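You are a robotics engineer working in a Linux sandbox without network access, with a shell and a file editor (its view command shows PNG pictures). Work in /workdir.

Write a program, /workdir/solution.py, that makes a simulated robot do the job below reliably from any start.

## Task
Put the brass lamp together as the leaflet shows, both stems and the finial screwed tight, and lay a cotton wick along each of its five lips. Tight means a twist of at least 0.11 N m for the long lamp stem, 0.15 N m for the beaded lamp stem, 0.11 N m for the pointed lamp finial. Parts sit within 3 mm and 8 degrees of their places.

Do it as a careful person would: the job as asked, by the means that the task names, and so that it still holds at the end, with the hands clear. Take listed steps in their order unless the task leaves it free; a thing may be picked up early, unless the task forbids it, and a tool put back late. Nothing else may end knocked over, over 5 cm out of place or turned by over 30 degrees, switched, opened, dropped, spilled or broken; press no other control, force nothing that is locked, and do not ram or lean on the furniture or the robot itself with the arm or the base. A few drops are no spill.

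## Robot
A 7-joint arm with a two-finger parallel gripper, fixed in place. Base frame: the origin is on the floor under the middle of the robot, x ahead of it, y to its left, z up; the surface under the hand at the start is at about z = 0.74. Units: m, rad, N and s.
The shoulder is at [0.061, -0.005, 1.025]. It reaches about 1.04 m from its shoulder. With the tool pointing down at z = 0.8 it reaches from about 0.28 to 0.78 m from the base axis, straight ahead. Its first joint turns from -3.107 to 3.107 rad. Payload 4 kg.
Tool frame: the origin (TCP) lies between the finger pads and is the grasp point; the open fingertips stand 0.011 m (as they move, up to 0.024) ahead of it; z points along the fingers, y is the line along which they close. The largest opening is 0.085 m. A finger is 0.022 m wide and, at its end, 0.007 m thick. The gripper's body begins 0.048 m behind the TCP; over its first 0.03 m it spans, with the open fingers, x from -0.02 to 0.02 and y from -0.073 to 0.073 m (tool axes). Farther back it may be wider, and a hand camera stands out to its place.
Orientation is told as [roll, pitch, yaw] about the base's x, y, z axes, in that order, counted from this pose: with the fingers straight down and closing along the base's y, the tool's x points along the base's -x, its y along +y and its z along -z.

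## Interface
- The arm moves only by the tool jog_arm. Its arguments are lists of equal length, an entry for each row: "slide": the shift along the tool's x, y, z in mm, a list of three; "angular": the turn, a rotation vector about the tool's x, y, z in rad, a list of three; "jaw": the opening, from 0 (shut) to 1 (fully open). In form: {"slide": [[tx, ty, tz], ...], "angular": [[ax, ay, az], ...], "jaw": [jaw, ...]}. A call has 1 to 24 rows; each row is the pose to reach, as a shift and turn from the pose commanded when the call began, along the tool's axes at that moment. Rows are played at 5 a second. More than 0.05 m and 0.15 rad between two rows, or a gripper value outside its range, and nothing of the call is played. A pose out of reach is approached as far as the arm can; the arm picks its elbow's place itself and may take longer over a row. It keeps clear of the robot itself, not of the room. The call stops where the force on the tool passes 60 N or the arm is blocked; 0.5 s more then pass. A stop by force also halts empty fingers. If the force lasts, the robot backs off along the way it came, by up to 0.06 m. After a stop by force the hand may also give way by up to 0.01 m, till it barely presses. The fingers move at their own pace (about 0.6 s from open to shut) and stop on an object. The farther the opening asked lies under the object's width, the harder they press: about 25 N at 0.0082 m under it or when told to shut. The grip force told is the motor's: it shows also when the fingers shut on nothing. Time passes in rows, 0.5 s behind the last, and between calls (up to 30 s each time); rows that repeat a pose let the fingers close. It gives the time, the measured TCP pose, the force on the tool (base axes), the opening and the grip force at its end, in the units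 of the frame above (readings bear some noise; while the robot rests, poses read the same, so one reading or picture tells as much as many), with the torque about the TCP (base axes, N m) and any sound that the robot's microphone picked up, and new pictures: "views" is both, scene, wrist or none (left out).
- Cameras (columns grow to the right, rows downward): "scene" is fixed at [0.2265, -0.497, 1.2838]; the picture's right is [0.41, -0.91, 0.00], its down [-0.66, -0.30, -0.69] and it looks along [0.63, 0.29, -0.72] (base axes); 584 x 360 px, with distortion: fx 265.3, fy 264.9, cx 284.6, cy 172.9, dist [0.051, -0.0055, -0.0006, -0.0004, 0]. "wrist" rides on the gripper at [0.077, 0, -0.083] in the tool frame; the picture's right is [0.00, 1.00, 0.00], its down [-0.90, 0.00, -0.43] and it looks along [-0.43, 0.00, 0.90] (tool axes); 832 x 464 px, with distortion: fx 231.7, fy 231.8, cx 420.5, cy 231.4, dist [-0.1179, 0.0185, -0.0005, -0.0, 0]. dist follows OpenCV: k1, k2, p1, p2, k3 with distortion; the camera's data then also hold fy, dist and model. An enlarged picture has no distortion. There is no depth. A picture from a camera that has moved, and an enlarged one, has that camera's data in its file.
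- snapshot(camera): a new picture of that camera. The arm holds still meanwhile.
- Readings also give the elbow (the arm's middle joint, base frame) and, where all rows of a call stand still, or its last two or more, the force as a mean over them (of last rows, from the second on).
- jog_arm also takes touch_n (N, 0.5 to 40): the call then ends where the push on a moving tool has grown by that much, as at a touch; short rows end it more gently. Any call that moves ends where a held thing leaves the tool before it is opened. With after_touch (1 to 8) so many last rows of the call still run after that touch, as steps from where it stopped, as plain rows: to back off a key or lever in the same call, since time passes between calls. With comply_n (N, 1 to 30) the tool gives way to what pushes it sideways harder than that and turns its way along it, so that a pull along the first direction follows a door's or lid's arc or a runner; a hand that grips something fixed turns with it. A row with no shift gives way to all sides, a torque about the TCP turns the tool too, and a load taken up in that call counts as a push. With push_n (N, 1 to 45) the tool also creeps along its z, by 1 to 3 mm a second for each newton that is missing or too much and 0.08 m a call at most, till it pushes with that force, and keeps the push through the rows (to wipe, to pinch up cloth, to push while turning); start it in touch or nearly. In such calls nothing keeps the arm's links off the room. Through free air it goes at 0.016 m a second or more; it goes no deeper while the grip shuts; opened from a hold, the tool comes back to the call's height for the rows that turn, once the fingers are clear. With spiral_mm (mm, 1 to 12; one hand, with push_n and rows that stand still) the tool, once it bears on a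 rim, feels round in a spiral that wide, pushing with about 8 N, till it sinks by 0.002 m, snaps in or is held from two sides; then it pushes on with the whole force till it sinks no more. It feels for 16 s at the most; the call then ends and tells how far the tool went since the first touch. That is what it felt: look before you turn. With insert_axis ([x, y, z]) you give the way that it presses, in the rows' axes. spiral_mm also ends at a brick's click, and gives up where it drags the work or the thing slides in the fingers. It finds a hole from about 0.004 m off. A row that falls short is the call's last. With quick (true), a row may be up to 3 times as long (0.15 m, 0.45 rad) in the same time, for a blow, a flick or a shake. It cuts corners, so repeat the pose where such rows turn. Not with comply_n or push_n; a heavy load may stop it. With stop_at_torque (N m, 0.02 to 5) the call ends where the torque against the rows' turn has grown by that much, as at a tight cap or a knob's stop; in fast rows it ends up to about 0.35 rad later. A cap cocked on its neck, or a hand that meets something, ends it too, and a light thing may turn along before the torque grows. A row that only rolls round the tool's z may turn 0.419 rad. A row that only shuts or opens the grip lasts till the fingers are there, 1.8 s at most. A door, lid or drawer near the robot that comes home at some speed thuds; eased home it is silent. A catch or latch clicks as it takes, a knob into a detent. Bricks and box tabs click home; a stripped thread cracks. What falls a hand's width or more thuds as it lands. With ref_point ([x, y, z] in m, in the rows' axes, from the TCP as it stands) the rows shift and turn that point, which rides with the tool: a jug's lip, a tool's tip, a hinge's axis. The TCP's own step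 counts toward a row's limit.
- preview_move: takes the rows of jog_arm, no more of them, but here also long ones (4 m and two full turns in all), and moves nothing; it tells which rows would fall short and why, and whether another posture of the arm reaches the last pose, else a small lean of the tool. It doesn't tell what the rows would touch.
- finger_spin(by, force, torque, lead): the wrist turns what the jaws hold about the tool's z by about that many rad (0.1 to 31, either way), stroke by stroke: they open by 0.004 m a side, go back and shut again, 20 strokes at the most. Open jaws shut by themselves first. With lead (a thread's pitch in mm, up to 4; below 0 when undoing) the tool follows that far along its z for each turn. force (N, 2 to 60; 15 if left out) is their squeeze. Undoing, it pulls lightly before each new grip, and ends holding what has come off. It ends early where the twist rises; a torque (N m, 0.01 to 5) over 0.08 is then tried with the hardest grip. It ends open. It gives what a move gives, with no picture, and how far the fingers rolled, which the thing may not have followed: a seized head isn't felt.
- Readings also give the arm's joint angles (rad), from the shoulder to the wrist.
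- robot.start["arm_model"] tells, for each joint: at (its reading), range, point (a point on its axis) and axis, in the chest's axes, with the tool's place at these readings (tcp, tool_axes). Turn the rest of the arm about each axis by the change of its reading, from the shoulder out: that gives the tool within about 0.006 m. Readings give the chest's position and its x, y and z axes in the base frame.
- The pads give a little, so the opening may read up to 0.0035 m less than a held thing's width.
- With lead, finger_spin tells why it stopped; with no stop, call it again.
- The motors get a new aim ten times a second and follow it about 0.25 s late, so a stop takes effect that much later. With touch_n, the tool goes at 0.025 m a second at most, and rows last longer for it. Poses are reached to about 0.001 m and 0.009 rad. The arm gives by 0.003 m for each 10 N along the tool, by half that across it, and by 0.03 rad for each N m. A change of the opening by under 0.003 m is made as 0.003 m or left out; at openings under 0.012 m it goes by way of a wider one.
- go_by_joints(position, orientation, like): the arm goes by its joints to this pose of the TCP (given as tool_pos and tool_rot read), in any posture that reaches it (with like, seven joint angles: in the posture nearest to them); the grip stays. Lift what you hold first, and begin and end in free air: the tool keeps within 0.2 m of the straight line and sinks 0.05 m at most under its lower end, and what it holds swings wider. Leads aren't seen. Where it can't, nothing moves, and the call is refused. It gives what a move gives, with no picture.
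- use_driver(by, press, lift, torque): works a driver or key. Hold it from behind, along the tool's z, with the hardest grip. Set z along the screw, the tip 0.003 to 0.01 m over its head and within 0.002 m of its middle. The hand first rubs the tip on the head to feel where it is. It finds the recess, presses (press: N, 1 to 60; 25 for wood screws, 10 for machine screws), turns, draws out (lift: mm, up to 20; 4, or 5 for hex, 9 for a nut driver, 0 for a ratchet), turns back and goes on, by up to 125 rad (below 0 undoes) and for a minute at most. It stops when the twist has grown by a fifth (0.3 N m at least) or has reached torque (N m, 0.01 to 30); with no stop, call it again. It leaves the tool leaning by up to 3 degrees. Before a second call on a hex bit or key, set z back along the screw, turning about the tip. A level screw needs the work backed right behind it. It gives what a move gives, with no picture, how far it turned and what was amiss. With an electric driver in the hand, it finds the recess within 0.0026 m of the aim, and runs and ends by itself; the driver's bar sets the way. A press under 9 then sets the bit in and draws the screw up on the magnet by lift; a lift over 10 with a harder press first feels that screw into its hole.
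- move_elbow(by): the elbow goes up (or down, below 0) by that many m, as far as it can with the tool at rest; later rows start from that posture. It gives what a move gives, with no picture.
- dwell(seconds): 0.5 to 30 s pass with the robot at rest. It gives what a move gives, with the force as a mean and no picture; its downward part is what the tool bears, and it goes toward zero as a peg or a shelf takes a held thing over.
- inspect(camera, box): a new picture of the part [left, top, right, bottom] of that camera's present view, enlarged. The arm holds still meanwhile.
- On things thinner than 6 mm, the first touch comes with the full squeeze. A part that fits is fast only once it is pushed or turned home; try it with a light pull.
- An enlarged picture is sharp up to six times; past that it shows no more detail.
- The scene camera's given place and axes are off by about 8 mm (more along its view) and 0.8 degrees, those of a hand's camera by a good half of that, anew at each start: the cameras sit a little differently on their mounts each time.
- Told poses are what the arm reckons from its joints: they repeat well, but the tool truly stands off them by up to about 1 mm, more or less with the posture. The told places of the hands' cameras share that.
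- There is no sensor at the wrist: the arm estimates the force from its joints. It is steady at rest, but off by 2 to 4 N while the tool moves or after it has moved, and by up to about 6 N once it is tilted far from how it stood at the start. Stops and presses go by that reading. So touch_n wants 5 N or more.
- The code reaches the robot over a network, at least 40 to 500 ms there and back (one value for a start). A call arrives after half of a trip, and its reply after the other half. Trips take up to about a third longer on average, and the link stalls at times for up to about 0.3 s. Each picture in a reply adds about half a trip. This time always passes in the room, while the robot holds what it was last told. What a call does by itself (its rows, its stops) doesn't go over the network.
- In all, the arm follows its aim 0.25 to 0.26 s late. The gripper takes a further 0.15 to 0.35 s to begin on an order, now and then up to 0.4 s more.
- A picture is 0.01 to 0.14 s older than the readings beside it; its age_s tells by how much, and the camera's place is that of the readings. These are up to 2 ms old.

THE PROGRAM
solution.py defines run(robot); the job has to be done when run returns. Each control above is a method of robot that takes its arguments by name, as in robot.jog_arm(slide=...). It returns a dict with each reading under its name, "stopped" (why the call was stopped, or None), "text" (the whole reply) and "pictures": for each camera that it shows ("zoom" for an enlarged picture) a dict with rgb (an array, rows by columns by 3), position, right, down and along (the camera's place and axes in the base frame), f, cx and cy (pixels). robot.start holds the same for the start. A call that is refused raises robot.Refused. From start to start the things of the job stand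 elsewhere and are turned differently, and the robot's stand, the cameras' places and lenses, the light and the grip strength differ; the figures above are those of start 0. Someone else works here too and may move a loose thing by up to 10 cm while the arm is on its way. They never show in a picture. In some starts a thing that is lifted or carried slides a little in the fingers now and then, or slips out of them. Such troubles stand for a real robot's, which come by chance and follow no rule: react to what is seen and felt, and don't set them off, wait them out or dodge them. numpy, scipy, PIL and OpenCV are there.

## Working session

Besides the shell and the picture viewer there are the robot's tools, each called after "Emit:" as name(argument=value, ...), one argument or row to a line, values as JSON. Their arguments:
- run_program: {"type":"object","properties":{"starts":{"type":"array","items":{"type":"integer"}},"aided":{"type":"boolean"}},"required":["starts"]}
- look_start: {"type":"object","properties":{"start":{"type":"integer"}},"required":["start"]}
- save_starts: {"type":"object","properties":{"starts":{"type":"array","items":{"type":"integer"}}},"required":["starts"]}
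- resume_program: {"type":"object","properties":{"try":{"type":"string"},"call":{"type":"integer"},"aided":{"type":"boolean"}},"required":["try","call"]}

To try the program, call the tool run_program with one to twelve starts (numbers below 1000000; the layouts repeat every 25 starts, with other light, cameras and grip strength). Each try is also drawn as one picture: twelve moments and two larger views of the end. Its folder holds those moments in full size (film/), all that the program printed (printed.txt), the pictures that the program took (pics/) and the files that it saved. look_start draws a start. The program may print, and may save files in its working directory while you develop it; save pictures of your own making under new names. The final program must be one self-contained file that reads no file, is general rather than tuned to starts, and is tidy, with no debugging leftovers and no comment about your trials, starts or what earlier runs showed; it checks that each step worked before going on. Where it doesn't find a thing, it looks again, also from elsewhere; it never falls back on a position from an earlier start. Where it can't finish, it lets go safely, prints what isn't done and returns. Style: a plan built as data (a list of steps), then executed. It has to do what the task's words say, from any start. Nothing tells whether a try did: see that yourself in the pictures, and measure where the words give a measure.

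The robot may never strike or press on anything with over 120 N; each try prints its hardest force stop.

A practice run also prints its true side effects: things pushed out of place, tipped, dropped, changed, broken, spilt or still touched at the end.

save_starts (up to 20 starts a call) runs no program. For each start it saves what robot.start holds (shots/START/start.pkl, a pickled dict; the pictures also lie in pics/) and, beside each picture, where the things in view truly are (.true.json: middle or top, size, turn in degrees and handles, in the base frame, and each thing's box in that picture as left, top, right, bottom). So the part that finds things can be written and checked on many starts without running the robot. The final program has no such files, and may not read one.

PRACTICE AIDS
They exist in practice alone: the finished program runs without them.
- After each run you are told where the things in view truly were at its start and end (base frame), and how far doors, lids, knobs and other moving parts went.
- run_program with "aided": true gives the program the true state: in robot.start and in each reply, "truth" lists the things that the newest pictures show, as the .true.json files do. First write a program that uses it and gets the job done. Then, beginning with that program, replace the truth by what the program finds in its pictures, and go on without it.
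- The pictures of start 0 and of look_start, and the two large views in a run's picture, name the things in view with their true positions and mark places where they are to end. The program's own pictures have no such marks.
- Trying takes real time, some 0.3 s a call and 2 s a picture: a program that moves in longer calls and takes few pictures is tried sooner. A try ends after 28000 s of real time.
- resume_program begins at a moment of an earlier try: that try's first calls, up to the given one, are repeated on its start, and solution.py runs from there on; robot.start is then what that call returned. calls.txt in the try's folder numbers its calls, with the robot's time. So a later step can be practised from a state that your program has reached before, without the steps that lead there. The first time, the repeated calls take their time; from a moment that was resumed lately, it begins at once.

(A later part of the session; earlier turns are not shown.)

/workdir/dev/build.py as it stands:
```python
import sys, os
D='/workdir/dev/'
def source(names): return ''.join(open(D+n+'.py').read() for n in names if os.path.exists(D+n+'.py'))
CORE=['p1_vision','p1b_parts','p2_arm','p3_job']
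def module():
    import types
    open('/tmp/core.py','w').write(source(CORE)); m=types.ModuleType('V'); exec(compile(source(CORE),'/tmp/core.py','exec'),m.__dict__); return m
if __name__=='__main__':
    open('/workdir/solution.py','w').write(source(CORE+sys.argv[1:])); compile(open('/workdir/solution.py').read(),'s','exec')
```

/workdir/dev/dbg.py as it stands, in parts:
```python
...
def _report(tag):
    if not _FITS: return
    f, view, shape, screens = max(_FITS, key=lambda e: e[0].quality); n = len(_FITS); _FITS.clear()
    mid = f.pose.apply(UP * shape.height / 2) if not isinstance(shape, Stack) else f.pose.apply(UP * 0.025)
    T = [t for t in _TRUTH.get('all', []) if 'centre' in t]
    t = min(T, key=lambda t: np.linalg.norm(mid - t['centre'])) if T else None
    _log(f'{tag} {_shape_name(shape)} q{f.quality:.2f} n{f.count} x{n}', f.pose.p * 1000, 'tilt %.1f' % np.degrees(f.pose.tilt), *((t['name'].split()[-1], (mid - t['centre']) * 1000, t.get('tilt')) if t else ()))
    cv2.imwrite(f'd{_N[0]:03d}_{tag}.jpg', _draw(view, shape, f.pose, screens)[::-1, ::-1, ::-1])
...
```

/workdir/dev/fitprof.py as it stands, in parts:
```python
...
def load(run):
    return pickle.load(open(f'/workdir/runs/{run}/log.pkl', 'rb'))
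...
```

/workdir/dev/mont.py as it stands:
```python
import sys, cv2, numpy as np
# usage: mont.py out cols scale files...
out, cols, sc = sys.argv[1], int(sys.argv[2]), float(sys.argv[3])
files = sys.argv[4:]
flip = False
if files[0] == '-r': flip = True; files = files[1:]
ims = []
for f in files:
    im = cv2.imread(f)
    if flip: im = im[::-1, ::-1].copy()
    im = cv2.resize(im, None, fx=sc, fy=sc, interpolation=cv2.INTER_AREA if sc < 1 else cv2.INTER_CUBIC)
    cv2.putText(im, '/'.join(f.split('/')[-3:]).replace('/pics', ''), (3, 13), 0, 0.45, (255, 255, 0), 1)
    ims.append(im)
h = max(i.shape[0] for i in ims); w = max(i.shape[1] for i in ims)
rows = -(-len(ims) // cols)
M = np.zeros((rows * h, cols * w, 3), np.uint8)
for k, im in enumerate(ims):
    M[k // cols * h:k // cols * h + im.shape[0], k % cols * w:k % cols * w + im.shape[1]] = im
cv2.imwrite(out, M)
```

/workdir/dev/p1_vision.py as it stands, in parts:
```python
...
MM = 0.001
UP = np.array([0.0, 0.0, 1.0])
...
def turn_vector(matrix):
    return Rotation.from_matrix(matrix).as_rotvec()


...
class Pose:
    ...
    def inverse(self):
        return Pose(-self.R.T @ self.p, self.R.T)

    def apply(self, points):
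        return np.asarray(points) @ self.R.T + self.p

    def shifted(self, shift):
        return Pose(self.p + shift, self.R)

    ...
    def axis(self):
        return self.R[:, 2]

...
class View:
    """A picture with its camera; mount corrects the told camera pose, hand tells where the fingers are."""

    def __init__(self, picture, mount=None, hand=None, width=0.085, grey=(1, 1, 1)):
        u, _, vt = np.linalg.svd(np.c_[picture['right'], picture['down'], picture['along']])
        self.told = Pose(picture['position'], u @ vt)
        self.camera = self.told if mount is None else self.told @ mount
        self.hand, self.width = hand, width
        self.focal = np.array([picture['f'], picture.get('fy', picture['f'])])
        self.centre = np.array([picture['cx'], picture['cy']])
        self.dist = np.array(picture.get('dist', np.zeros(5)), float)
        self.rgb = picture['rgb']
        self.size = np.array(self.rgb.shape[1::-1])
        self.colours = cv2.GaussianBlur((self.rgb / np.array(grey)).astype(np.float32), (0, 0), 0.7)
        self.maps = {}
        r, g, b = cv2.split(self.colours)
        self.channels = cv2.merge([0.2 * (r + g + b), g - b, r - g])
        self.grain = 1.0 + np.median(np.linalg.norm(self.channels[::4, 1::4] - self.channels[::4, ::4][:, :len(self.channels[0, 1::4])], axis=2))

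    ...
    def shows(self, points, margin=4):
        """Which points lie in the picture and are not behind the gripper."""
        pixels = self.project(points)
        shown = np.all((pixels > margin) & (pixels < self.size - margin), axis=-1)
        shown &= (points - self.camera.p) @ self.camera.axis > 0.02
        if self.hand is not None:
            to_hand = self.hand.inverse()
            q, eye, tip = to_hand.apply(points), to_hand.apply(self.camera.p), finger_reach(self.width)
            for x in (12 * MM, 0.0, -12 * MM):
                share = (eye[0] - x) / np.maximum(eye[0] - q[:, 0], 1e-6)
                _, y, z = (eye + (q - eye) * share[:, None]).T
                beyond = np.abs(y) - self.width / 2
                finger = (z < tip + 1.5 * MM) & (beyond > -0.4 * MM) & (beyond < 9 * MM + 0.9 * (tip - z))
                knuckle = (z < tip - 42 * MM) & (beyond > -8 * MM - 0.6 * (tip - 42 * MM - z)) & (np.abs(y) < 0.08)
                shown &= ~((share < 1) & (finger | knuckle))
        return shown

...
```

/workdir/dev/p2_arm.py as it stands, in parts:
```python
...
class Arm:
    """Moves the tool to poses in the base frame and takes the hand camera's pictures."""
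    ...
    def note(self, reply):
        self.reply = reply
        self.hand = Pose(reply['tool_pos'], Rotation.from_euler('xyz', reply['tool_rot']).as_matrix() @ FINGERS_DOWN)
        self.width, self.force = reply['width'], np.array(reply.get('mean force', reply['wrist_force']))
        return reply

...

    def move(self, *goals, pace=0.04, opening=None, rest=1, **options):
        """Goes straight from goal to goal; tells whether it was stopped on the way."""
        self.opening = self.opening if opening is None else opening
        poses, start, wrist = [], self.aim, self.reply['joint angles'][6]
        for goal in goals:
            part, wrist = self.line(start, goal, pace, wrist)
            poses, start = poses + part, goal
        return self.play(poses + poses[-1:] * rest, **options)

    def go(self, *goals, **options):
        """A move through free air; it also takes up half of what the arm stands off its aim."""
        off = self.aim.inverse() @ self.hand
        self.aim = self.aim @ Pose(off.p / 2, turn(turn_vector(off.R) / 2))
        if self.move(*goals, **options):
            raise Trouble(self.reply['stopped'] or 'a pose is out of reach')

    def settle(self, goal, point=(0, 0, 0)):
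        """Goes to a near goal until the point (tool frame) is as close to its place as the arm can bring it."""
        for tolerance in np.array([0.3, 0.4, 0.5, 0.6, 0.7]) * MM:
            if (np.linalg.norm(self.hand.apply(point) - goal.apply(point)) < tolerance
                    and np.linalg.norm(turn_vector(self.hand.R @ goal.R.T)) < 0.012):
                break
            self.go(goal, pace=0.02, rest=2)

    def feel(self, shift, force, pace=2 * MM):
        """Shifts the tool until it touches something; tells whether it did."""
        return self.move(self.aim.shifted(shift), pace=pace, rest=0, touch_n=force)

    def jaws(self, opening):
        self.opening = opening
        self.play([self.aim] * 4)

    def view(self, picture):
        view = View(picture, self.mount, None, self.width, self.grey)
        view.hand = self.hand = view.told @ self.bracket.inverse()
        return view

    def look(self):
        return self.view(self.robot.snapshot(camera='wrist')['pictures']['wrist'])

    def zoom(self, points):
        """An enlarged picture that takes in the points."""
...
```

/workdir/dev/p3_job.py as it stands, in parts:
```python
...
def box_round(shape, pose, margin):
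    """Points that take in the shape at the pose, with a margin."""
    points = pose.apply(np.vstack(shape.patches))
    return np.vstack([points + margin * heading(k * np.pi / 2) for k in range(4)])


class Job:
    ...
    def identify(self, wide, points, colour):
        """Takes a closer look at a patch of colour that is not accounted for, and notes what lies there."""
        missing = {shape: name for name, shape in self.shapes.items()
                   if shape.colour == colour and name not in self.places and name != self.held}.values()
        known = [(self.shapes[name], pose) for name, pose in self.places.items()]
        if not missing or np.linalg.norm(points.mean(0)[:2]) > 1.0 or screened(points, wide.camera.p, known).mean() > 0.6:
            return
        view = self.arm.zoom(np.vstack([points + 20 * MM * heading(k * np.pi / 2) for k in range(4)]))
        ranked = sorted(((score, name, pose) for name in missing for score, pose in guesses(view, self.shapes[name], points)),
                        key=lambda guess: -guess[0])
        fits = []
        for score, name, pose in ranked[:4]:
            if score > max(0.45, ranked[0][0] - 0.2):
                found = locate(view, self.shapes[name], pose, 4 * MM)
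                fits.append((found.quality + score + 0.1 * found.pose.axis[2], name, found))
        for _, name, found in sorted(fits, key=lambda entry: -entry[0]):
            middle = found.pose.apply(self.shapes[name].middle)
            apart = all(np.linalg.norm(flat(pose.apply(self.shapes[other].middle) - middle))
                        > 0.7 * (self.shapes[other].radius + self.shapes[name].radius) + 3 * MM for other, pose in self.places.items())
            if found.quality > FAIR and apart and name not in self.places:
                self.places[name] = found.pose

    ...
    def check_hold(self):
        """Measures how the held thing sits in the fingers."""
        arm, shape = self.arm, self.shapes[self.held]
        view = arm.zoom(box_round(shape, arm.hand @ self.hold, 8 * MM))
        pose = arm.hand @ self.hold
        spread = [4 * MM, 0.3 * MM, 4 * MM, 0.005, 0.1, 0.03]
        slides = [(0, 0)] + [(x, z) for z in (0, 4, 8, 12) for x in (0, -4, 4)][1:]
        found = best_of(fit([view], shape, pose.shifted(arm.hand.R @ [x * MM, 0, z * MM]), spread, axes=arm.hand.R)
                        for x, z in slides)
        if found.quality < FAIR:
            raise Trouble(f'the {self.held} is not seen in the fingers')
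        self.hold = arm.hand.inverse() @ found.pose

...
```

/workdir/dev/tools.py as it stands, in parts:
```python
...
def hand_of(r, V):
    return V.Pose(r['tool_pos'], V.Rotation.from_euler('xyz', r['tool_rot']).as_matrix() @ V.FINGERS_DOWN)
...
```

```bash
cd /workdir; cut -c1-210 runs/014_start10/dbg.txt | awk '/===== 3/{p=1} p||/TROUBLE|DISH/'
```

```text
[9] identify DISH q0.92 n110 x16 [ 540.8  -258.35  761.21] tilt 180.0 dish [-3.2   2.65 -4.79] 0
[57] TROUBLE screw the long stem onto the foot the long stem stops 2.7 mm above where it should
[68] TROUBLE screw the long stem onto the foot the long stem stops 3.0 mm above where it should
```

```bash
cd /workdir; cut -c1-230 runs/014_start10/dbg.txt | awk '/mount/{p=1} p'; python3 dev/mont.py /tmp/a.png 2 0.8 runs/014_start10/d009* runs/014_start10/d05*check_hold*
```

```text
[31] mount [ 0.48 -3.1  -2.91] [0.22 0.08 0.55] [584.67 -44.76 739.07]
[31] ===== 2 screw the long stem onto the foot t 43.9 cpu 7
[33] sight LONG_STEM q0.75 n224 x4 [648.46 106.19 741.38] tilt 0.2 stem [ 0.52  0.01 -2.87] 0
[35] sight LONG_STEM q0.73 n218 x4 [649.02 106.21 742.56] tilt 0.2 stem [ 1.18  0.12 -1.69] 0
[44]    jaws 0.0 -> 28.8 [648.9 106.1 798.7]
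[46] check_hold LONG_STEM q0.77 n143 x2 [648.99 106.51 772.62] tilt 0.9 stem [ 0.46  0.04 -1.63] 0
[46]    hold [-2.78  0.62 56.06] axis [ -0.56   0.   -57.3 ] w 0.0288
[48] sight_lamp LAMP1 q0.96 n283 x1 [584.5  -44.69 739.  ] tilt 0.1 foot [ 0.52  0.29 -1.  ] 0
[49] check_hold LONG_STEM q0.78 n142 x1 [510.98 -44.08 814.49] tilt 0.1 stem [-0.06 -0.02 -0.76] 1
[49]    hold [-2.62  0.66 55.66] axis [ -0.57  -0.02 -57.3 ] w 0.0288
[51] check_hold LONG_STEM q0.76 n143 x4 [585.06 -44.25 795.39] tilt 0.1 stem [ 0.14 -0.2  -1.86] 1
[51]    hold [-2.99  0.68 56.49] axis [ -0.43  -0.   -57.3 ] w 0.0288
[56] jog_arm STOP stopped in row 6: the force on the tool changed by as much as was aske {'t': 81.0, 'tool_pos': [0.5887, -0.0442, 0.8442], 'wrist_force': [1.9, 0.5, -3.4], 'width': 0.0288} 
[57] TROUBLE screw the long stem onto the foot the long stem stops 2.7 mm above where it should
[57] ===== 2 screw the long stem onto the foot t 82.4 cpu 8
[59] sight_lamp LAMP1 q0.97 n286 x1 [584.5  -44.81 738.93] tilt 0.1 foot [ 0.51  0.17 -1.07] 0
[60] check_hold LONG_STEM q0.79 n142 x1 [511.78 -43.72 814.23] tilt 0.1 stem [-0.22  0.35 -1.02] 1
[60]    hold [-2.65  0.68 55.72] axis [ -0.58  -0.03 -57.3 ] w 0.0288
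[62] check_hold LONG_STEM q0.76 n143 x1 [585.2  -44.11 796.74] tilt 0.3 stem [ 0.42 -0.06 -1.52] 1
[62]    hold [-2.82  0.69 56.03] axis [ -0.32   0.01 -57.3 ] w 0.0288
[67] jog_arm STOP stopped in row 6: the force on the tool changed by as much as was aske {'t': 94.2, 'tool_pos': [0.5874, -0.0441, 0.8441], 'wrist_force': [0.6, -0.6, -2.8], 'width': 0.0288} 
[68] TROUBLE screw the long stem onto the foot the long stem stops 3.0 mm above where it should
[68] END
```

View /tmp/a.png

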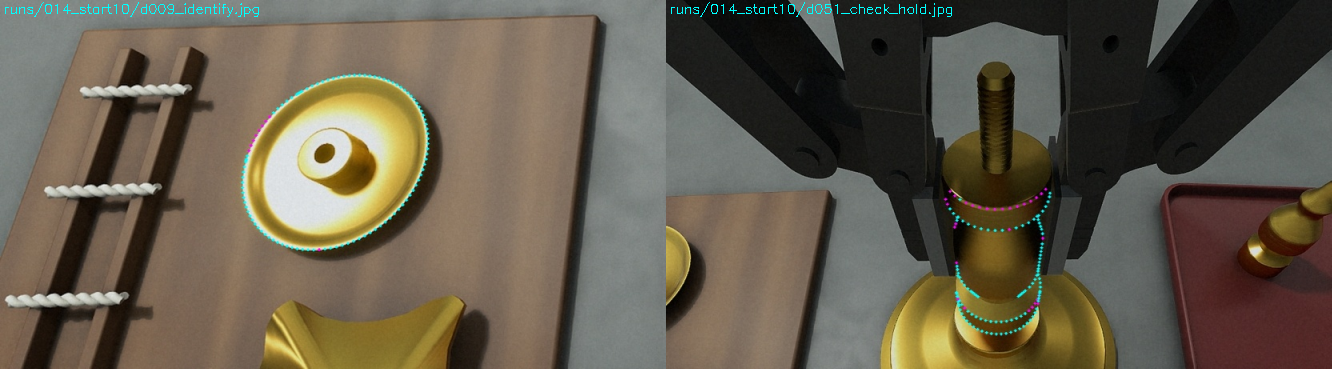

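```bash
cd /workdir; python3 - <<'E'
import sys; sys.path.insert(0,'/workdir/dev')
from tools import *
import build; V=build.module()
st=pickle.load(open('shots/10/start.pkl','rb'))
b=hand_of(st,V).inverse()@V.View(st['pictures']['wrist']).told; print('start',b.p*1000,V.turn_vector(b.R))
log=pickle.load(open('runs/010_start10/log.pkl','rb'))
for e in log[:26:2]:
    for z in list(e['zooms'].values())+([e['pic']] if 'pic' in e else []):
        b=hand_of(e['r'],V).inverse()@V.View(z).told; print(round(z['f']),round(z['cx']),round(z['cy']),b.p*1000,V.turn_vector(b.R))
E
```

```text
start [ 75.666   0.4   -82.949] [-0.351 -0.35   1.543]
232 420 231 [ 76.638   1.461 -83.044] [-0.351 -0.349  1.543]
526 294 623 [ 77.111   1.584 -83.039] [-0.35  -0.35   1.543]
232 420 231 [ 77.112   1.584 -83.139] [-0.349 -0.35   1.543]
630 418 315 [ 78.198   0.806 -82.999] [-0.347 -0.348  1.543]
628 416 310 [ 76.255  -1.458 -83.126] [-0.35  -0.35   1.542]
701 421 320 [ 76.297  -1.245 -82.779] [-0.35  -0.35   1.541]
602 418 124 [ 76.129  -1.333 -83.45 ] [-0.349 -0.351  1.542]
601 417 81 [ 75.491   0.232 -83.202] [-0.349 -0.348  1.542]
596 421 39 [ 76.445  -1.573 -83.147] [-0.349 -0.35   1.542]
466 418 380 [ 77.642   1.495 -83.15 ] [-0.347 -0.348  1.543]
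657 414 556 [ 75.407   0.107 -82.951] [-0.35  -0.349  1.543]
816 412 239 [ 75.792  -0.756 -82.9  ] [-0.35  -0.35   1.542]
808 420 346 [ 77.619  -1.527 -83.297] [-0.349 -0.349  1.543]
884 420 41 [ 76.548   1.349 -83.081] [-0.349 -0.347  1.544]
```

```bash
cd /workdir; python3 - <<'E'
import sys; sys.path.insert(0,'/workdir/dev')
from tools import *
import build; V=build.module()
for run in ('010_start10','005_start0'):
    log=pickle.load(open(f'runs/{run}/log.pkl','rb'))
    A=[];B=[];P=[]
    for e in log:
        for z in list(e['zooms'].values())[:1]:
            h=hand_of(e['r'],V); t=V.View(z).told
            A.append(np.c_[h.R,np.eye(3)]); B.append(t.p-h.p); P.append(h.p)
    x=np.linalg.lstsq(np.vstack(A),np.concatenate(B),rcond=None)[0]; print(x*1000)
    r=(np.concatenate(B)-np.vstack(A)@x).reshape(-1,3)*1000; print(r.std(0))
    if run[1]=='1':
        for p,a,b in list(zip(P,A,B))[::3]: print(p,(b-a[:,:3]@[0.077,0,-0.083])*1000)
for s in range(12):
    st=pickle.load(open(f'shots/{s}/start.pkl','rb')); h=hand_of(st,V)
    print(s,(V.View(st['pictures']['wrist']).told.p-h.apply([0.077,0,-0.083]))*1000, end='; ')
E
```

```text
[ 76.862   0.032 -82.767   1.373   0.516   0.355]
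[0.195 0.15  0.162]
[0.584 0.075 0.97 ] [1.128 0.333 0.37 ]
[ 0.584 -0.046  0.9  ] [1.357 0.493 0.   ]
[0.584 0.015 0.9  ] [1.197 0.566 0.085]
[ 0.584 -0.096  0.86 ] [1.336 0.864 0.454]
[ 0.661 -0.226  0.83 ] [1.743 0.412 0.2  ]
[ 0.652 -0.265  0.84 ] [1.597 0.311 0.155]
[ 0.505 -0.273  0.815] [1.627 0.694 0.109]
[ 0.529 -0.248  0.84 ] [1.489 0.703 0.3  ]
[0.559 0.205 0.89 ] [1.256 0.699 0.054]
[0.509 0.181 0.88 ] [ 1.068  0.847 -0.069]
[0.528 0.113 0.88 ] [1.289 0.817 0.147]
[0.637 0.144 0.9  ] [ 1.504  0.463 -0.069]
[0.679 0.196 0.92 ] [1.403 0.21  0.254]
[0.63  0.173 0.911] [1.527 0.742 0.086]
[ 76.965   0.008 -83.054   1.316  -0.033  -0.025]
[0.214 0.197 0.149]
0 [1.234 0.254 0.146]; 1 [ 0.366 -1.5    0.154]; 2 [ 1.     0.954 -0.2  ]; 3 [-1.2   -0.312  0.2  ]; 4 [-0.5    0.154 -1.4  ]; 5 [ 0.7   -0.888  0.   ]; 6 [ 1.466 -0.5   -0.046]; 7 [ 1.4 -1.   0.1]; 8 [ 0.233 -1.78   0.246]; 9 [-1.3    0.154  0.2  ]; 10 [ 1.334  0.4   -0.054]; 11 [-1.034  0.137  0.154]; 
```

```bash
cd /workdir
python3 - <<'E'
s=open('dev/p2_arm.py').read()
old=s[s.index("    def view(self, picture)"):s.index("    def look(self)")]
s=s.replace(old,'''    def view(self, picture):
        """The picture, placed by the tool's reading so that what it shows lies in the tool's own reckoning."""
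        view = View(picture, self.hand, self.width, self.grey)
        view.told.p = self.hand.p + view.told.R @ self.bracket.R.T @ self.bracket.p
        view.camera = view.told @ self.mount
        return view

''')
s=s.replace("pace=0.04, opening=None, rest=1","pace=0.04, opening=None, rest=3").replace("self.go(goal, pace=0.02, rest=2)","self.go(goal, pace=0.02)")
open('dev/p2_arm.py','w').write(s)
s=open('dev/p1_vision.py').read()
s=s.replace('''    """A picture with its camera; mount corrects the told camera pose, hand tells where the fingers are."""

    def __init__(self, picture, mount=None, hand=None, width=0.085, grey=(1, 1, 1)):''','''    """A picture with its camera; hand and width tell where the fingers are, grey what the colour cast is."""

    def __init__(self, picture, hand=None, width=0.085, grey=(1, 1, 1)):''')
s=s.replace('''        self.told = Pose(picture['position'], u @ vt)
        self.camera = self.told if mount is None else self.told @ mount
''','''        self.camera = self.told = Pose(picture['position'], u @ vt)
''')
s=s.replace('''                knuckle = (z < tip - 42 * MM) & (beyond > -8 * MM - 0.6 * (tip - 42 * MM - z)) & (np.abs(y) < 0.08)
''','''                gap = np.interp(z, [-50 * MM, tip - 42 * MM], [5 * MM, self.width / 2 + 2 * MM])
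                knuckle = (z < tip - 42 * MM) & (np.abs(y) > gap) & (np.abs(y) < 0.08)
''')
open('dev/p1_vision.py','w').write(s)
s=open('dev/p3_job.py').read()
s=s.replace("fits.append((found.quality + score + 0.1 * found.pose.axis[2], name, found))","fits.append(((found.quality - 0.35) * found.count, name, found))")
s=s.replace('''        view = arm.zoom(box_round(shape, arm.hand @ self.hold, 8 * MM))
        pose = arm.hand @ self.hold
''','''        pose = arm.hand @ self.hold
        view = arm.zoom(box_round(shape, pose, 8 * MM))
''')
open('dev/p3_job.py','w').write(s)
s=open('dev/dbg.py').read()
s=s.replace("f, view, shape, screens = max(_FITS, key=lambda e: e[0].quality)","f, view, shape, screens = max(_FITS, key=lambda e: (e[0].quality - 0.35) * e[0].count)")
open('dev/dbg.py','w').write(s)
E
python3 dev/build.py dbg && echo ok
```

```text
ok
```

Emit:
run_program(
  starts=[10],
  aided=true,
)

```text
start 10: the program ran to its end; ended at 493 s after 198 calls; force stops 0; side effects: lamp finial is still touched; picture: runs/015_start10/film.png
truly, at the start (base frame, m): lamp foot middle [0.584, -0.045, 0.765], turned -90.0 degrees; lamp ring middle [0.536, 0.224, 0.752], turned 86.0 degrees; round drip dish middle [0.544, -0.261, 0.757], turned -84.0 degrees; star oil bowl middle [0.661, -0.225, 0.761], turned -88.0 degrees; cotton wick middle [0.514, -0.359, 0.76], turned -88.0 degrees; cotton wick middle [0.56, -0.357, 0.76], turned -88.0 degrees; cotton wick middle [0.606, -0.355, 0.76], turned -88.0 degrees; cotton wick middle [0.652, -0.354, 0.76], turned -88.0 degrees; cotton wick middle [0.698, -0.352, 0.76], turned -88.0 degrees; long lamp stem middle [0.648, 0.106, 0.79], turned 86.0 degrees; beaded lamp stem middle [0.656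, 0.216, 0.798], turned 86.0 degrees; pointed lamp finial middle [0.528, 0.114, 0.777], turned 86.0 degrees; lamp stem tray middle [0.592, 0.165, 0.746], turned -94.0 degrees; blue napkin middle [0.592, 0.419, 0.754], its own corners [[0.614, 0.45, 0.741], [0.668, 0.398, 0.742], [0.64, 0.367, 0.749], [0.5, 0.501, 0.741]], 33% lying open
truly, at the end (base frame, m): lamp foot middle [0.583, -0.045, 0.765], turned -92.0 degrees; lamp ring middle [0.584, -0.045, 0.858], turned 38.0 degrees; round drip dish middle [0.583, -0.044, 0.931], turned -54.0 degrees; star oil bowl middle [0.588, -0.045, 0.953], turned -94.0 degrees; cotton wick middle [0.514, -0.359, 0.76], turned -88.0 degrees; cotton wick middle [0.56, -0.357, 0.76], turned -88.0 degrees; cotton wick middle [0.606, -0.355, 0.76], turned -88.0 degrees; cotton wick middle [0.652, -0.354, 0.76], turned -88.0 degrees; cotton wick middle [0.698, -0.352, 0.76], turned -88.0 degrees; long lamp stem middle [0.583, -0.045, 0.828], turned 77.0 degrees; beaded lamp stem middle [0.583, -0.045, 0.92], turned 57.0 degrees; pointed lamp finial middle [0.583, -0.044, 1.023], turned 66.0 degrees; lamp stem tray middle [0.592, 0.165, 0.746], turned -94.0 degrees; lamp leaflet middle [0.871, -0.145, 0.873], turned -88.0 degrees; wick board middle [0.603, -0.277, 0.749], turned -88.0 degrees
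screw the finial on: the finial stops 4.4 mm above where it should
screw the finial on: the finial stops 4.3 mm above where it should
Not done: screw the finial on; lay a wick along lip 1; lay a wick along lip 2; lay a wick along lip 3; lay a wick along lip 4; lay a wick along lip 5
```

```bash
cd /workdir; cut -c1-190 runs/015_start10/dbg.txt | awk '/===== 5/{p=1} p||/TROUBLE|DISH|mount|  hold/'
```

```text
[9] identify DISH q0.77 n188 x16 [ 538.14 -259.39  743.76] tilt 0.0 dish [-5.86  1.61 -4.24] 0
[32] mount [ 0.15 -4.19 -3.23] [0.22 0.1  0.41] [583.23 -45.42 738.95]
[46]    hold [ 0.16  0.42 56.12] axis [ -0.21   0.07 -57.3 ] w 0.0288
[49]    hold [ 0.22  0.34 56.1 ] axis [ -0.24   0.17 -57.3 ] w 0.0288
[51]    hold [ 0.27  0.37 56.14] axis [ -0.38   0.15 -57.3 ] w 0.0288
[76]    hold [-0.02  0.51 21.36] axis [ -0.25   0.22 -57.3 ] w 0.0567
[79]    hold [-0.02  0.52 21.34] axis [ -0.25   0.28 -57.3 ] w 0.0567
[81]    hold [-0.06  0.51 21.36] axis [ -0.16   0.34 -57.3 ] w 0.0567
[99]    hold [-0.43  0.53 62.86] axis [  0.36  -0.05 -57.3 ] w 0.0273
[102]    hold [-0.37  0.45 62.72] axis [  0.38   0.05 -57.3 ] w 0.0273
[104]    hold [-0.26  0.47 62.58] axis [  0.4    0.04 -57.3 ] w 0.0273
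[118] ===== 5 slide the dish on t 362.7 cpu 8
[121] sight DISH q0.89 n188 x2 [ 543.15 -261.    747.36] tilt 0.0 dish [-0.85 -0.   -0.64] 0
[123] sight DISH q0.82 n168 x2 [ 542.77 -261.04  747.19] tilt 0.0 dish [-1.23 -0.04 -0.81] 0
[128]    jaws 0.0 -> 24.8 [ 542.8 -260.8  778.2]
[130] check_hold DISH q0.83 n147 x1 [ 542.67 -261.2   777.35] tilt 0.1 dish [-1.33 -0.22 -0.65] 0
[130]    hold [-0.    0.46 31.15] axis [  0.06   0.1  -57.3 ] w 0.0248
[132] sight_lamp LAMP4 q0.74 n352 x1 [582.66 -44.78 738.85] tilt 0.2 foot [-1.33  0.13 -1.15] 0
[133] check_hold DISH q0.84 n147 x1 [508.58 -45.64 997.65] tilt 0.2 dish [-0.39 -0.64 -0.35] 0
[133]    hold [ 0.12  0.48 30.95] axis [  0.12   0.15 -57.3 ] w 0.0248
[135] check_hold DISH q0.85 n147 x1 [582.99 -46.33 980.35] tilt 0.2 dish [-0.98 -1.34 -0.65] 0
[135]    hold [ 0.13  0.46 30.95] axis [  0.09   0.18 -57.3 ] w 0.0248
[142] jog_arm STOP stopped in row 19: the force on the tool changed by as much as was ask {'t': 404.9, 'tool_pos': [0.5831, -0.0451, 0.9521], 'wrist_force': [0.3, -0.3, -1.0], 'width': 0.024
[143]    jaws 37.0 -> 37.2 [583.1 -45.1 952.1]
[144] ===== 6 slide the bowl on t 408.8 cpu 9
[146] sight BOWL q0.84 n323 x2 [ 654.98 -225.79  747.  ] tilt 0.4 bowl [-6.01 -0.87 -1.  ] 0
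[148] sight BOWL q0.80 n287 x2 [ 654.97 -225.79  746.94] tilt 0.3 bowl [-6.03 -0.86 -1.06] 0
[159]    jaws 0.0 -> 23.1 [ 655.4 -225.6  786.7]
[161] check_hold BOWL q0.80 n243 x1 [ 654.32 -225.97  777.07] tilt 0.2 bowl [-6.65 -1.   -0.93] 0
[161]    hold [-0.39  0.32 39.74] axis [ -0.06   0.32 -57.3 ] w 0.0231
[163] sight_lamp LAMP5 q0.65 n233 x1 [583.22 -44.92 738.91] tilt 0.0 foot [-0.77  0.08 -1.09] 0
[164] check_hold BOWL q0.73 n243 x12 [516.23 -12.4  997.94] tilt 0.1 bowl [-5.78 -0.38 -1.06] 0
[164]    hold [-0.33  0.34 39.66] axis [ -0.11   0.35 -57.3 ] w 0.0231
[166] check_hold BOWL q0.80 n243 x1 [583.86 -45.23 980.14] tilt 0.3 bowl [-5.1  -0.28 -0.86] 0
[166]    hold [-0.35  0.34 39.67] axis [ -0.06   0.39 -57.3 ] w 0.0231
[169] jog_arm STOP stopped in row 7: the force on the tool changed by as much as was aske {'t': 448.6, 'tool_pos': [0.5837, -0.0451, 0.9789], 'wrist_force': [2.4, -1.8, -1.7], 'width': 0.023
[170]    jaws 37.0 -> 36.7 [584.2 -44.3 978.7]
[171] ===== 7 screw the finial on t 452.1 cpu 9
[173] sight FINIAL q0.89 n142 x2 [527.78 113.59 743.77] tilt 0.3 finial [-0.26 -0.56 -0.23] 0
[175] sight FINIAL q0.94 n137 x2 [528.   113.47 743.68] tilt 0.3 finial [-0.08 -0.69 -0.32] 0
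[179]    jaws 0.0 -> 26.0 [527.8 113.6 781.7]
[181] check_hold FINIAL q0.77 n135 x5 [527.99 113.25 773.63] tilt 0.5 finial [-0.23 -0.93 -0.37] 0
[181]    hold [-0.14  0.49 38.17] axis [ -0.03   0.07 -57.3 ] w 0.026
[183] sight_lamp LAMP6 q0.88 n358 x1 [583.23 -44.91 738.89] tilt 0.0 foot [-0.77  0.08 -1.11] 0
[184] check_hold FINIAL q0.67 n135 x12 [509.22 -31.77 997.56] tilt 0.4 finial [-0.53 -0.76 -0.44] 1
[184]    hold [-0.09  0.51 38.04] axis [  0.14   0.08 -57.3 ] w 0.026
[186] check_hold FINIAL q0.71 n136 x12 [583.48 -44.75 980.94] tilt 0.2 finial [-0.64 -0.76 -0.06] 0
[186]    hold [ 0.    0.51 37.86] axis [  0.2    0.06 -57.3 ] w 0.026
[189] jog_arm STOP stopped in row 5: the force on the tool changed by as much as was aske {'t': 480.6, 'tool_pos': [0.5832, -0.0451, 1.0112], 'wrist_force': [-0.1, -3.3, -0.2], 'width': 0.02
[190] TROUBLE screw the finial on the finial stops 4.4 mm above where it should
[190] ===== 7 screw the finial on t 482.4 cpu 11
[192] sight_lamp LAMP6 q0.83 n358 x1 [582.91 -44.9  738.84] tilt 0.0 foot [-1.09  0.09 -1.16] 0
[193] check_hold FINIAL q0.68 n135 x12 [509.87 -31.41 996.55] tilt 0.3 finial [-0.32 -1.36 -0.45] 0
[193]    hold [ 0.18  0.47 38.75] axis [ -0.34   0.14 -57.3 ] w 0.026
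[195] check_hold FINIAL q0.71 n136 x12 [583.04 -44.67 980.6 ] tilt 0.3 finial [ 0.17 -0.79 -0.4 ] 0
[195]    hold [ 0.23  0.49 38.6 ] axis [ -0.19   0.15 -57.3 ] w 0.026
[197] jog_arm STOP stopped in row 6: the force on the tool changed by as much as was aske {'t': 491.2, 'tool_pos': [0.5833, -0.0449, 1.0118], 'wrist_force': [1.5, -1.2, 0.3], 'width': 0.026}
[198] TROUBLE screw the finial on the finial stops 4.3 mm above where it should
[198] END
```

```bash
cd /workdir; python3 dev/mont.py /tmp/a.png 2 0.9 runs/015_start10/d183* runs/015_start10/d186* ; cut -c1-220 runs/015_start10/dbg.txt | grep -E "STOP|jaws" | head -16; sed -n 186,191p runs/015_start10/calls.txt | cut -c1-200
```

```text
[44]    jaws 0.0 -> 28.8 [647.3 105.1 798.8]
[55] jog_arm STOP stopped in row 8: the force on the tool changed by as much as was aske {'t': 85.4, 'tool_pos': [0.5829, -0.0455, 0.841], 'wrist_force': [2.0, -1.4, -2.7], 'width': 0.0288} 
[56]    jaws 40.0 -> 40.3 [583.3 -44.7 840.7]
[59] finger_spin STOP None {'t': 154.1, 'tool_pos': [0.5834, -0.0457, 0.8395], 'wrist_force': [1.3, -0.4, -0.3], 'width': 0.0443, 'fingers rolled': 16.057, 'strokes': 6} 
[60] finger_spin STOP the twist at the wrist rose to the torque asked for {'t': 180.7, 'tool_pos': [0.5836, -0.0454, 0.8391], 'wrist_force': [0.5, -0.6, -0.2], 'width': 0.0441, 'fingers rolled': 2.513, 'strokes': 3} 
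[74]    jaws 0.0 -> 56.7 [535.7 223.3 764.7]
[84] jog_arm STOP stopped in row 21: the force on the tool changed by as much as was ask {'t': 222.2, 'tool_pos': [0.5829, -0.0458, 0.8707], 'wrist_force': [1.5, 0.1, -2.5], 'width': 0.0567} 
[85]    jaws 70.0 -> 70.3 [583.  -45.7 870.7]
[97]    jaws 0.0 -> 27.3 [655.2 214.7 805.5]
[109] jog_arm STOP stopped in row 8: the force on the tool changed by as much as was aske {'t': 262.0, 'tool_pos': [0.583, -0.0457, 0.9314], 'wrist_force': [2.0, -0.3, -2.9], 'width': 0.0273} 
[110]    jaws 38.0 -> 38.4 [583.  -45.7 931.4]
[116] finger_spin STOP None {'t': 333.7, 'tool_pos': [0.5829, -0.0458, 0.93], 'wrist_force': [1.3, -0.1, 0.0], 'width': 0.0416, 'fingers rolled': 16.057, 'strokes': 6} 
[117] finger_spin STOP the twist at the wrist rose to the torque asked for {'t': 360.2, 'tool_pos': [0.5831, -0.0459, 0.9299], 'wrist_force': [0.2, 0.8, -0.8], 'width': 0.0412, 'fingers rolled': 2.496, 'strokes': 3} 
[128]    jaws 0.0 -> 24.8 [ 542.8 -260.8  778.2]
[142] jog_arm STOP stopped in row 19: the force on the tool changed by as much as was ask {'t': 404.9, 'tool_pos': [0.5831, -0.0451, 0.9521], 'wrist_force': [0.3, -0.3, -1.0], 'width': 0.0248} 
[143]    jaws 37.0 -> 37.2 [583.1 -45.1 952.1]
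186 476.1 s inspect
187 477.7 s jog_arm
188 479.1 s jog_arm
189 480.6 s jog_arm
190 482.4 s jog_arm
191 484.6 s jog_arm
```

View /tmp/a.png

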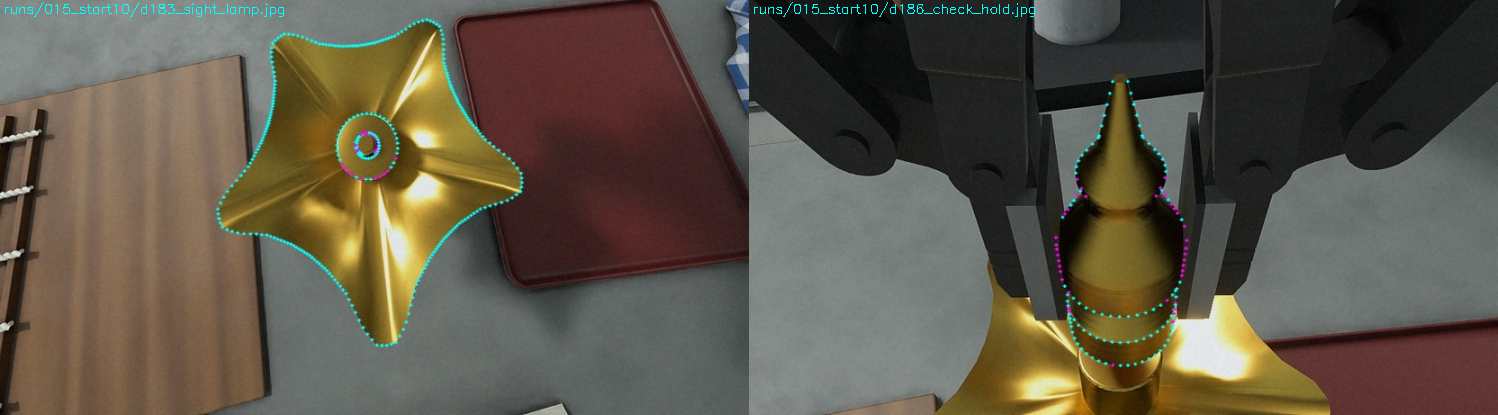

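```bash
cd /workdir; cat > dev/t2.py <<'E'

def bare_arm(robot):
    a = Arm.__new__(Arm); a.robot = robot; a.shoulder = np.array([0.06, -0.005, 1.025]); a.note(robot.start); a.aim, a.opening = a.hand, 0.0
    return a
def run(robot):
    np.set_printoptions(suppress=True, precision=2)
    a = bare_arm(robot); f = open('t.txt', 'w')
    g = Pose([0.5832, -0.0451, 1.0135], a.hand.R)
    for d in ([0, 0], [1, 0], [-1, 0], [0, 1], [0, -1], [1, 1], [-1, 1], [-1, -1], [1, -1], [2, 0], [-2, 0], [0, 2], [0, -2]):
        a.go(Pose([a.hand.p[0], a.hand.p[1], g.p[2]], g.R)); a.settle(g.shifted(np.r_[d, 0] * MM)); p0 = a.hand.p
        a.feel(-9 * MM * UP, 5, pace=0.001)
        print(d, (p0 - g.p) * 1000, '->', (a.hand.p - g.p) * 1000, a.force, file=f, flush=True)
        if a.hand.p[2] < 1.009: break
E
python3 dev/build.py t2
```

```text
(no output)
```

Emit:
resume_program(
  try="015_start10",
  call=188,
  aided=true,
)

```text
start 10: the program ran to its end; ended at 602 s after 86 calls; force stops 0; side effects: lamp finial is still touched; picture: runs/016_start10/film.png
truly, at the start (base frame, m): lamp foot middle [0.584, -0.045, 0.765], turned -90.0 degrees; lamp ring middle [0.536, 0.224, 0.752], turned 86.0 degrees; round drip dish middle [0.544, -0.261, 0.757], turned -84.0 degrees; star oil bowl middle [0.661, -0.225, 0.761], turned -88.0 degrees; cotton wick middle [0.514, -0.359, 0.76], turned -88.0 degrees; cotton wick middle [0.56, -0.357, 0.76], turned -88.0 degrees; cotton wick middle [0.606, -0.355, 0.76], turned -88.0 degrees; cotton wick middle [0.652, -0.354, 0.76], turned -88.0 degrees; cotton wick middle [0.698, -0.352, 0.76], turned -88.0 degrees; long lamp stem middle [0.648, 0.106, 0.79], turned 86.0 degrees; beaded lamp stem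 middle [0.656, 0.216, 0.798], turned 86.0 degrees; pointed lamp finial middle [0.528, 0.114, 0.777], turned 86.0 degrees; lamp stem tray middle [0.592, 0.165, 0.746], turned -94.0 degrees; blue napkin middle [0.592, 0.419, 0.754], its own corners [[0.614, 0.45, 0.741], [0.668, 0.398, 0.742], [0.64, 0.367, 0.749], [0.5, 0.501, 0.741]], 33% lying open
truly, at the end (base frame, m): lamp foot middle [0.583, -0.044, 0.765], turned -92.0 degrees; lamp ring middle [0.584, -0.044, 0.858], turned 38.0 degrees; round drip dish middle [0.583, -0.044, 0.931], turned -54.0 degrees; star oil bowl middle [0.588, -0.045, 0.953], turned -94.0 degrees; cotton wick middle [0.514, -0.359, 0.76], turned -88.0 degrees; cotton wick middle [0.56, -0.357, 0.76], turned -88.0 degrees; cotton wick middle [0.606, -0.355, 0.76], turned -88.0 degrees; cotton wick middle [0.652, -0.354, 0.76], turned -88.0 degrees; cotton wick middle [0.698, -0.352, 0.76], turned -88.0 degrees; long lamp stem middle [0.583, -0.044, 0.828], turned 77.0 degrees; beaded lamp stem middle [0.583, -0.044, 0.92], turned 57.0 degrees; pointed lamp finial middle [0.583, -0.045, 1.006], turned 65.0 degrees; lamp stem tray middle [0.592, 0.165, 0.746], turned -94.0 degrees; lamp leaflet middle [0.871, -0.145, 0.873], turned -88.0 degrees; wick board middle [0.603, -0.277, 0.749], turned -88.0 degrees
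```

```bash
cd /workdir; cat runs/016_start10/t.txt
```

```text
[0, 0] [ 0.  -0.1  0.2] -> [-0.1 -0.2 -2.1] [ 1.4 -0.1  0.6]
[1, 0] [ 1.1  0.1 -0.1] -> [ 0.9  0.1 -1.4] [1.8 0.8 0.2]
[-1, 0] [-2.   0.2 -0.3] -> [-1.9  0.2 -0.3] [ 2.9 -1.1 -1.9]
[0, 1] [-0.4  0.6  0. ] -> [ 0.1  0.4 -1.3] [ 0.3 -2.  -0.1]
[0, -1] [ 0.2 -0.5  0.4] -> [ 0.3 -0.6 -1.1] [-0.5  0.2 -0.8]
[1, 1] [ 0.6  0.3 -0.1] -> [ 0.6  0.2 -1.2] [-0.2 -1.5 -0.8]
[-1, 1] [-0.4  0.6  0.1] -> [-0.6  0.7  0.1] [ 2.8 -2.6  0.3]
[-1, -1] [-0.8 -0.2  0.1] -> [-0.9 -0.3  0.1] [ 4.9  0.5 -0.1]
[1, -1] [ 0.2 -0.6  0.2] -> [-0.1 -0.4  0.2] [ 1.7 -0.3  0.1]
[2, 0] [1.2 0.1 0. ] -> [0.9 0.1 0. ] [-0.1 -1.  -0.2]
[-2, 0] [-0.8  0.   0.1] -> [-0.6  0.1  0.1] [ 2.5 -1.3 -3.2]
[0, 2] [-0.1  0.8  0. ] -> [-0.2  0.6  0. ] [ 1.8 -1.8 -0.9]
[0, -2] [ 0.  -0.6 -0.1] -> [ 0.  -0.4 -0.1] [1.4 0.4 0. ]
```

```bash
cd /workdir; python3 - <<'E'
s=open('dev/t2.py').read()
s=s[:s.index("    g = Pose")]+'''    a.jaws(0.037); print(a.hand.p * 1000, a.force, file=f)
    for k in range(5):
        r = a.note(robot.finger_spin(by=24, force=15, torque=0.25, lead=1.25)); print(r['fingers rolled'], r['stopped'], a.hand.p * 1000, a.force, r['text'][-300:].replace('\\n', '|'), file=f)
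        T = robot.snapshot(camera='scene')['truth']; print([(t['name'], t['centre'], t.get('yaw')) for t in T if 'finial' in t['name'] or 'bowl' in t['name'] or 'foot' in t['name']], file=f, flush=True)
        if r['stopped']: break
'''
open('dev/t2.py','w').write(s)
E
python3 dev/build.py t2
```

```text
(no output)
```

Emit:
resume_program(
  try="015_start10",
  call=189,
  aided=true,
)

```text
start 10: the program ran to its end; ended at 654 s after 7 calls; force stops 0; side effects: none; picture: runs/017_start10/film.png
truly, at the start (base frame, m): lamp foot middle [0.584, -0.045, 0.765], turned -90.0 degrees; lamp ring middle [0.536, 0.224, 0.752], turned 86.0 degrees; round drip dish middle [0.544, -0.261, 0.757], turned -84.0 degrees; star oil bowl middle [0.661, -0.225, 0.761], turned -88.0 degrees; cotton wick middle [0.514, -0.359, 0.76], turned -88.0 degrees; cotton wick middle [0.56, -0.357, 0.76], turned -88.0 degrees; cotton wick middle [0.606, -0.355, 0.76], turned -88.0 degrees; cotton wick middle [0.652, -0.354, 0.76], turned -88.0 degrees; cotton wick middle [0.698, -0.352, 0.76], turned -88.0 degrees; long lamp stem middle [0.648, 0.106, 0.79], turned 86.0 degrees; beaded lamp stem middle [0.656, 0.216, 0.798], turned 86.0 degrees; pointed lamp finial middle [0.528, 0.114, 0.777], turned 86.0 degrees; lamp stem tray middle [0.592, 0.165, 0.746], turned -94.0 degrees; blue napkin middle [0.592, 0.419, 0.754], its own corners [[0.614, 0.45, 0.741], [0.668, 0.398, 0.742], [0.64, 0.367, 0.749], [0.5, 0.501, 0.741]], 33% lying open
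truly, at the end (base frame, m): lamp foot middle [0.584, -0.045, 0.765], turned -92.0 degrees; lamp ring middle [0.584, -0.045, 0.858], turned 36.0 degrees; round drip dish middle [0.583, -0.044, 0.931], turned -57.0 degrees; star oil bowl middle [0.588, -0.045, 0.953], turned -97.0 degrees; cotton wick middle [0.514, -0.359, 0.76], turned -88.0 degrees; cotton wick middle [0.56, -0.357, 0.76], turned -88.0 degrees; cotton wick middle [0.606, -0.355, 0.76], turned -88.0 degrees; cotton wick middle [0.652, -0.354, 0.76], turned -88.0 degrees; cotton wick middle [0.698, -0.352, 0.76], turned -88.0 degrees; long lamp stem middle [0.584, -0.045, 0.828], turned 75.0 degrees; beaded lamp stem middle [0.584, -0.045, 0.92], turned 54.0 degrees; pointed lamp finial middle [0.584, -0.045, 0.999], turned -147.0 degrees; lamp stem tray middle [0.592, 0.165, 0.746], turned -94.0 degrees; lamp leaflet middle [0.871, -0.145, 0.873], turned -88.0 degrees; wick board middle [0.603, -0.277, 0.749], turned -88.0 degrees
```

```bash
cd /workdir; cat runs/017_start10/t.txt
```

```text
[ 583.8  -44.3 1011.3] [ 1.01 -1.99  0.  ]
15.882 None [ 583.2  -45.8 1009.6] [ 2.37 -0.72 -0.54]  -0.54]|torque: [-0.03, 0.5, -0.07]|width: 0.0389|gripper_force: 0.1|joint angles: [0.34, 0.63, 0.815, 1.25, -0.449, 1.45, -3.067]|elbow: [0.3002, 0.0771, 1.3619]|chest position: [-0.0, -0.0002, 1.0249]|chest axes: [[1.0, 0.0, 0.0], [0.0, 1.0, 0.0], [0.0, 0.0, 1.0]]|fingers rolled: 15.882|strokes: 6
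[('lamp foot', [0.584, -0.045, 0.765], -92.0), ('star oil bowl', [0.588, -0.045, 0.953], -94.0), ('pointed lamp finial', [0.584, -0.045, 1.003], -125.0)]
15.708 None [ 583.4  -45.5 1008.2] [ 1.71 -0.71 -1.09] .09]|torque: [0.26, 0.21, -0.03]|width: 0.0389|gripper_force: 0.1|joint angles: [0.365, 0.625, 0.845, 1.276, -0.461, 1.426, -3.056]|elbow: [0.2961, 0.0821, 1.363]|chest position: [-0.0, -0.0002, 1.0249]|chest axes: [[1.0, 0.0, 0.0], [0.0, 1.0, 0.0], [0.0, 0.0, 1.0]]|fingers rolled: 15.708|strokes: 6
[('lamp foot', [0.584, -0.045, 0.765], -92.0), ('star oil bowl', [0.588, -0.045, 0.953], -94.0), ('pointed lamp finial', [0.584, -0.045, 1.0], 55.0)]
3.368 the twist at the wrist rose to the torque asked for [ 583.5  -45.8 1007.8] [ 2.22 -0.24 -1.16] : 0.1|joint angles: [0.017, 0.541, 0.19, 1.251, -0.103, 1.353, -0.588]|elbow: [0.2779, -0.002, 1.3851]|chest position: [-0.0, -0.0002, 1.0249]|chest axes: [[1.0, 0.0, 0.0], [0.0, 1.0, 0.0], [0.0, 0.0, 1.0]]|fingers rolled: 3.368|strokes: 4|stopped: the twist at the wrist rose to the torque asked for
[('lamp foot', [0.584, -0.045, 0.765], -92.0), ('star oil bowl', [0.588, -0.045, 0.953], -97.0), ('pointed lamp finial', [0.584, -0.045, 0.999], -147.0)]
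```

```bash
cd /workdir
python3 - <<'E'
s=open('dev/t2.py').read()
s=s[:s.index("    a.jaws(0.037)")]+'''    g = Pose([0.5832, -0.0451, 1.0145], a.hand.R)
    def fin():
        T = robot.snapshot(camera='scene')['truth']; return [(t['name'][-6:], t['centre'], t.get('tilt')) for t in T if 'finial' in t['name'] or 'foot' in t['name']]
    def F(): a.note(robot.dwell(seconds=0.5)); return a.force
    for d in (4, 3, 2.5, 2, 1.5, 1, 0):
        a.go(Pose([a.hand.p[0], a.hand.p[1], g.p[2] + 0.006], g.R)); a.settle(g.shifted(np.r_[d, 0, 0] * MM)); p0 = a.hand.p; f0 = F()
        a.feel(-9 * MM * UP, 6, pace=0.001); p1 = a.hand.p
        print(d, (p0 - g.p) * 1000, '->', (p1 - g.p) * 1000, F() - f0, fin(), file=f, flush=True)
        for k in range(3):
            a.move(a.aim.shifted(1.2 * MM * UP)); print('     up', (a.hand.p - p1) * 1000, F() - f0, file=f)
        print('   ', fin(), file=f)
'''
open('dev/t2.py','w').write(s)
E
python3 dev/build.py t2
```

```text
(no output)
```

Emit:
resume_program(
  try="015_start10",
  call=188,
  aided=true,
)

```text
start 10: the program ran to its end; ended at 595 s after 101 calls; force stops 0; side effects: lamp finial is still touched; picture: runs/018_start10/film.png
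truly, at the start (base frame, m): lamp foot middle [0.584, -0.045, 0.765], turned -90.0 degrees; lamp ring middle [0.536, 0.224, 0.752], turned 86.0 degrees; round drip dish middle [0.544, -0.261, 0.757], turned -84.0 degrees; star oil bowl middle [0.661, -0.225, 0.761], turned -88.0 degrees; cotton wick middle [0.514, -0.359, 0.76], turned -88.0 degrees; cotton wick middle [0.56, -0.357, 0.76], turned -88.0 degrees; cotton wick middle [0.606, -0.355, 0.76], turned -88.0 degrees; cotton wick middle [0.652, -0.354, 0.76], turned -88.0 degrees; cotton wick middle [0.698, -0.352, 0.76], turned -88.0 degrees; long lamp stem middle [0.648, 0.106, 0.79], turned 86.0 degrees; beaded lamp stem middle [0.656, 0.216, 0.798], turned 86.0 degrees; pointed lamp finial middle [0.528, 0.114, 0.777], turned 86.0 degrees; lamp stem tray middle [0.592, 0.165, 0.746], turned -94.0 degrees; blue napkin middle [0.592, 0.419, 0.754], its own corners [[0.614, 0.45, 0.741], [0.668, 0.398, 0.742], [0.64, 0.367, 0.749], [0.5, 0.501, 0.741]], 33% lying open
truly, at the end (base frame, m): lamp foot middle [0.584, -0.045, 0.765], turned -92.0 degrees; lamp ring middle [0.584, -0.045, 0.858], turned 38.0 degrees; round drip dish middle [0.584, -0.045, 0.931], turned -54.0 degrees; star oil bowl middle [0.59, -0.045, 0.953], turned -94.0 degrees; cotton wick middle [0.514, -0.359, 0.76], turned -88.0 degrees; cotton wick middle [0.56, -0.357, 0.76], turned -88.0 degrees; cotton wick middle [0.606, -0.355, 0.76], turned -88.0 degrees; cotton wick middle [0.652, -0.354, 0.76], turned -88.0 degrees; cotton wick middle [0.698, -0.352, 0.76], turned -88.0 degrees; long lamp stem middle [0.584, -0.045, 0.828], turned 77.0 degrees; beaded lamp stem middle [0.584, -0.045, 0.92], turned 57.0 degrees; pointed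 lamp finial middle [0.583, -0.044, 1.01], turned 65.0 degrees; lamp stem tray middle [0.592, 0.165, 0.746], turned -94.0 degrees; lamp leaflet middle [0.871, -0.145, 0.873], turned -88.0 degrees; wick board middle [0.603, -0.277, 0.749], turned -88.0 degrees
```

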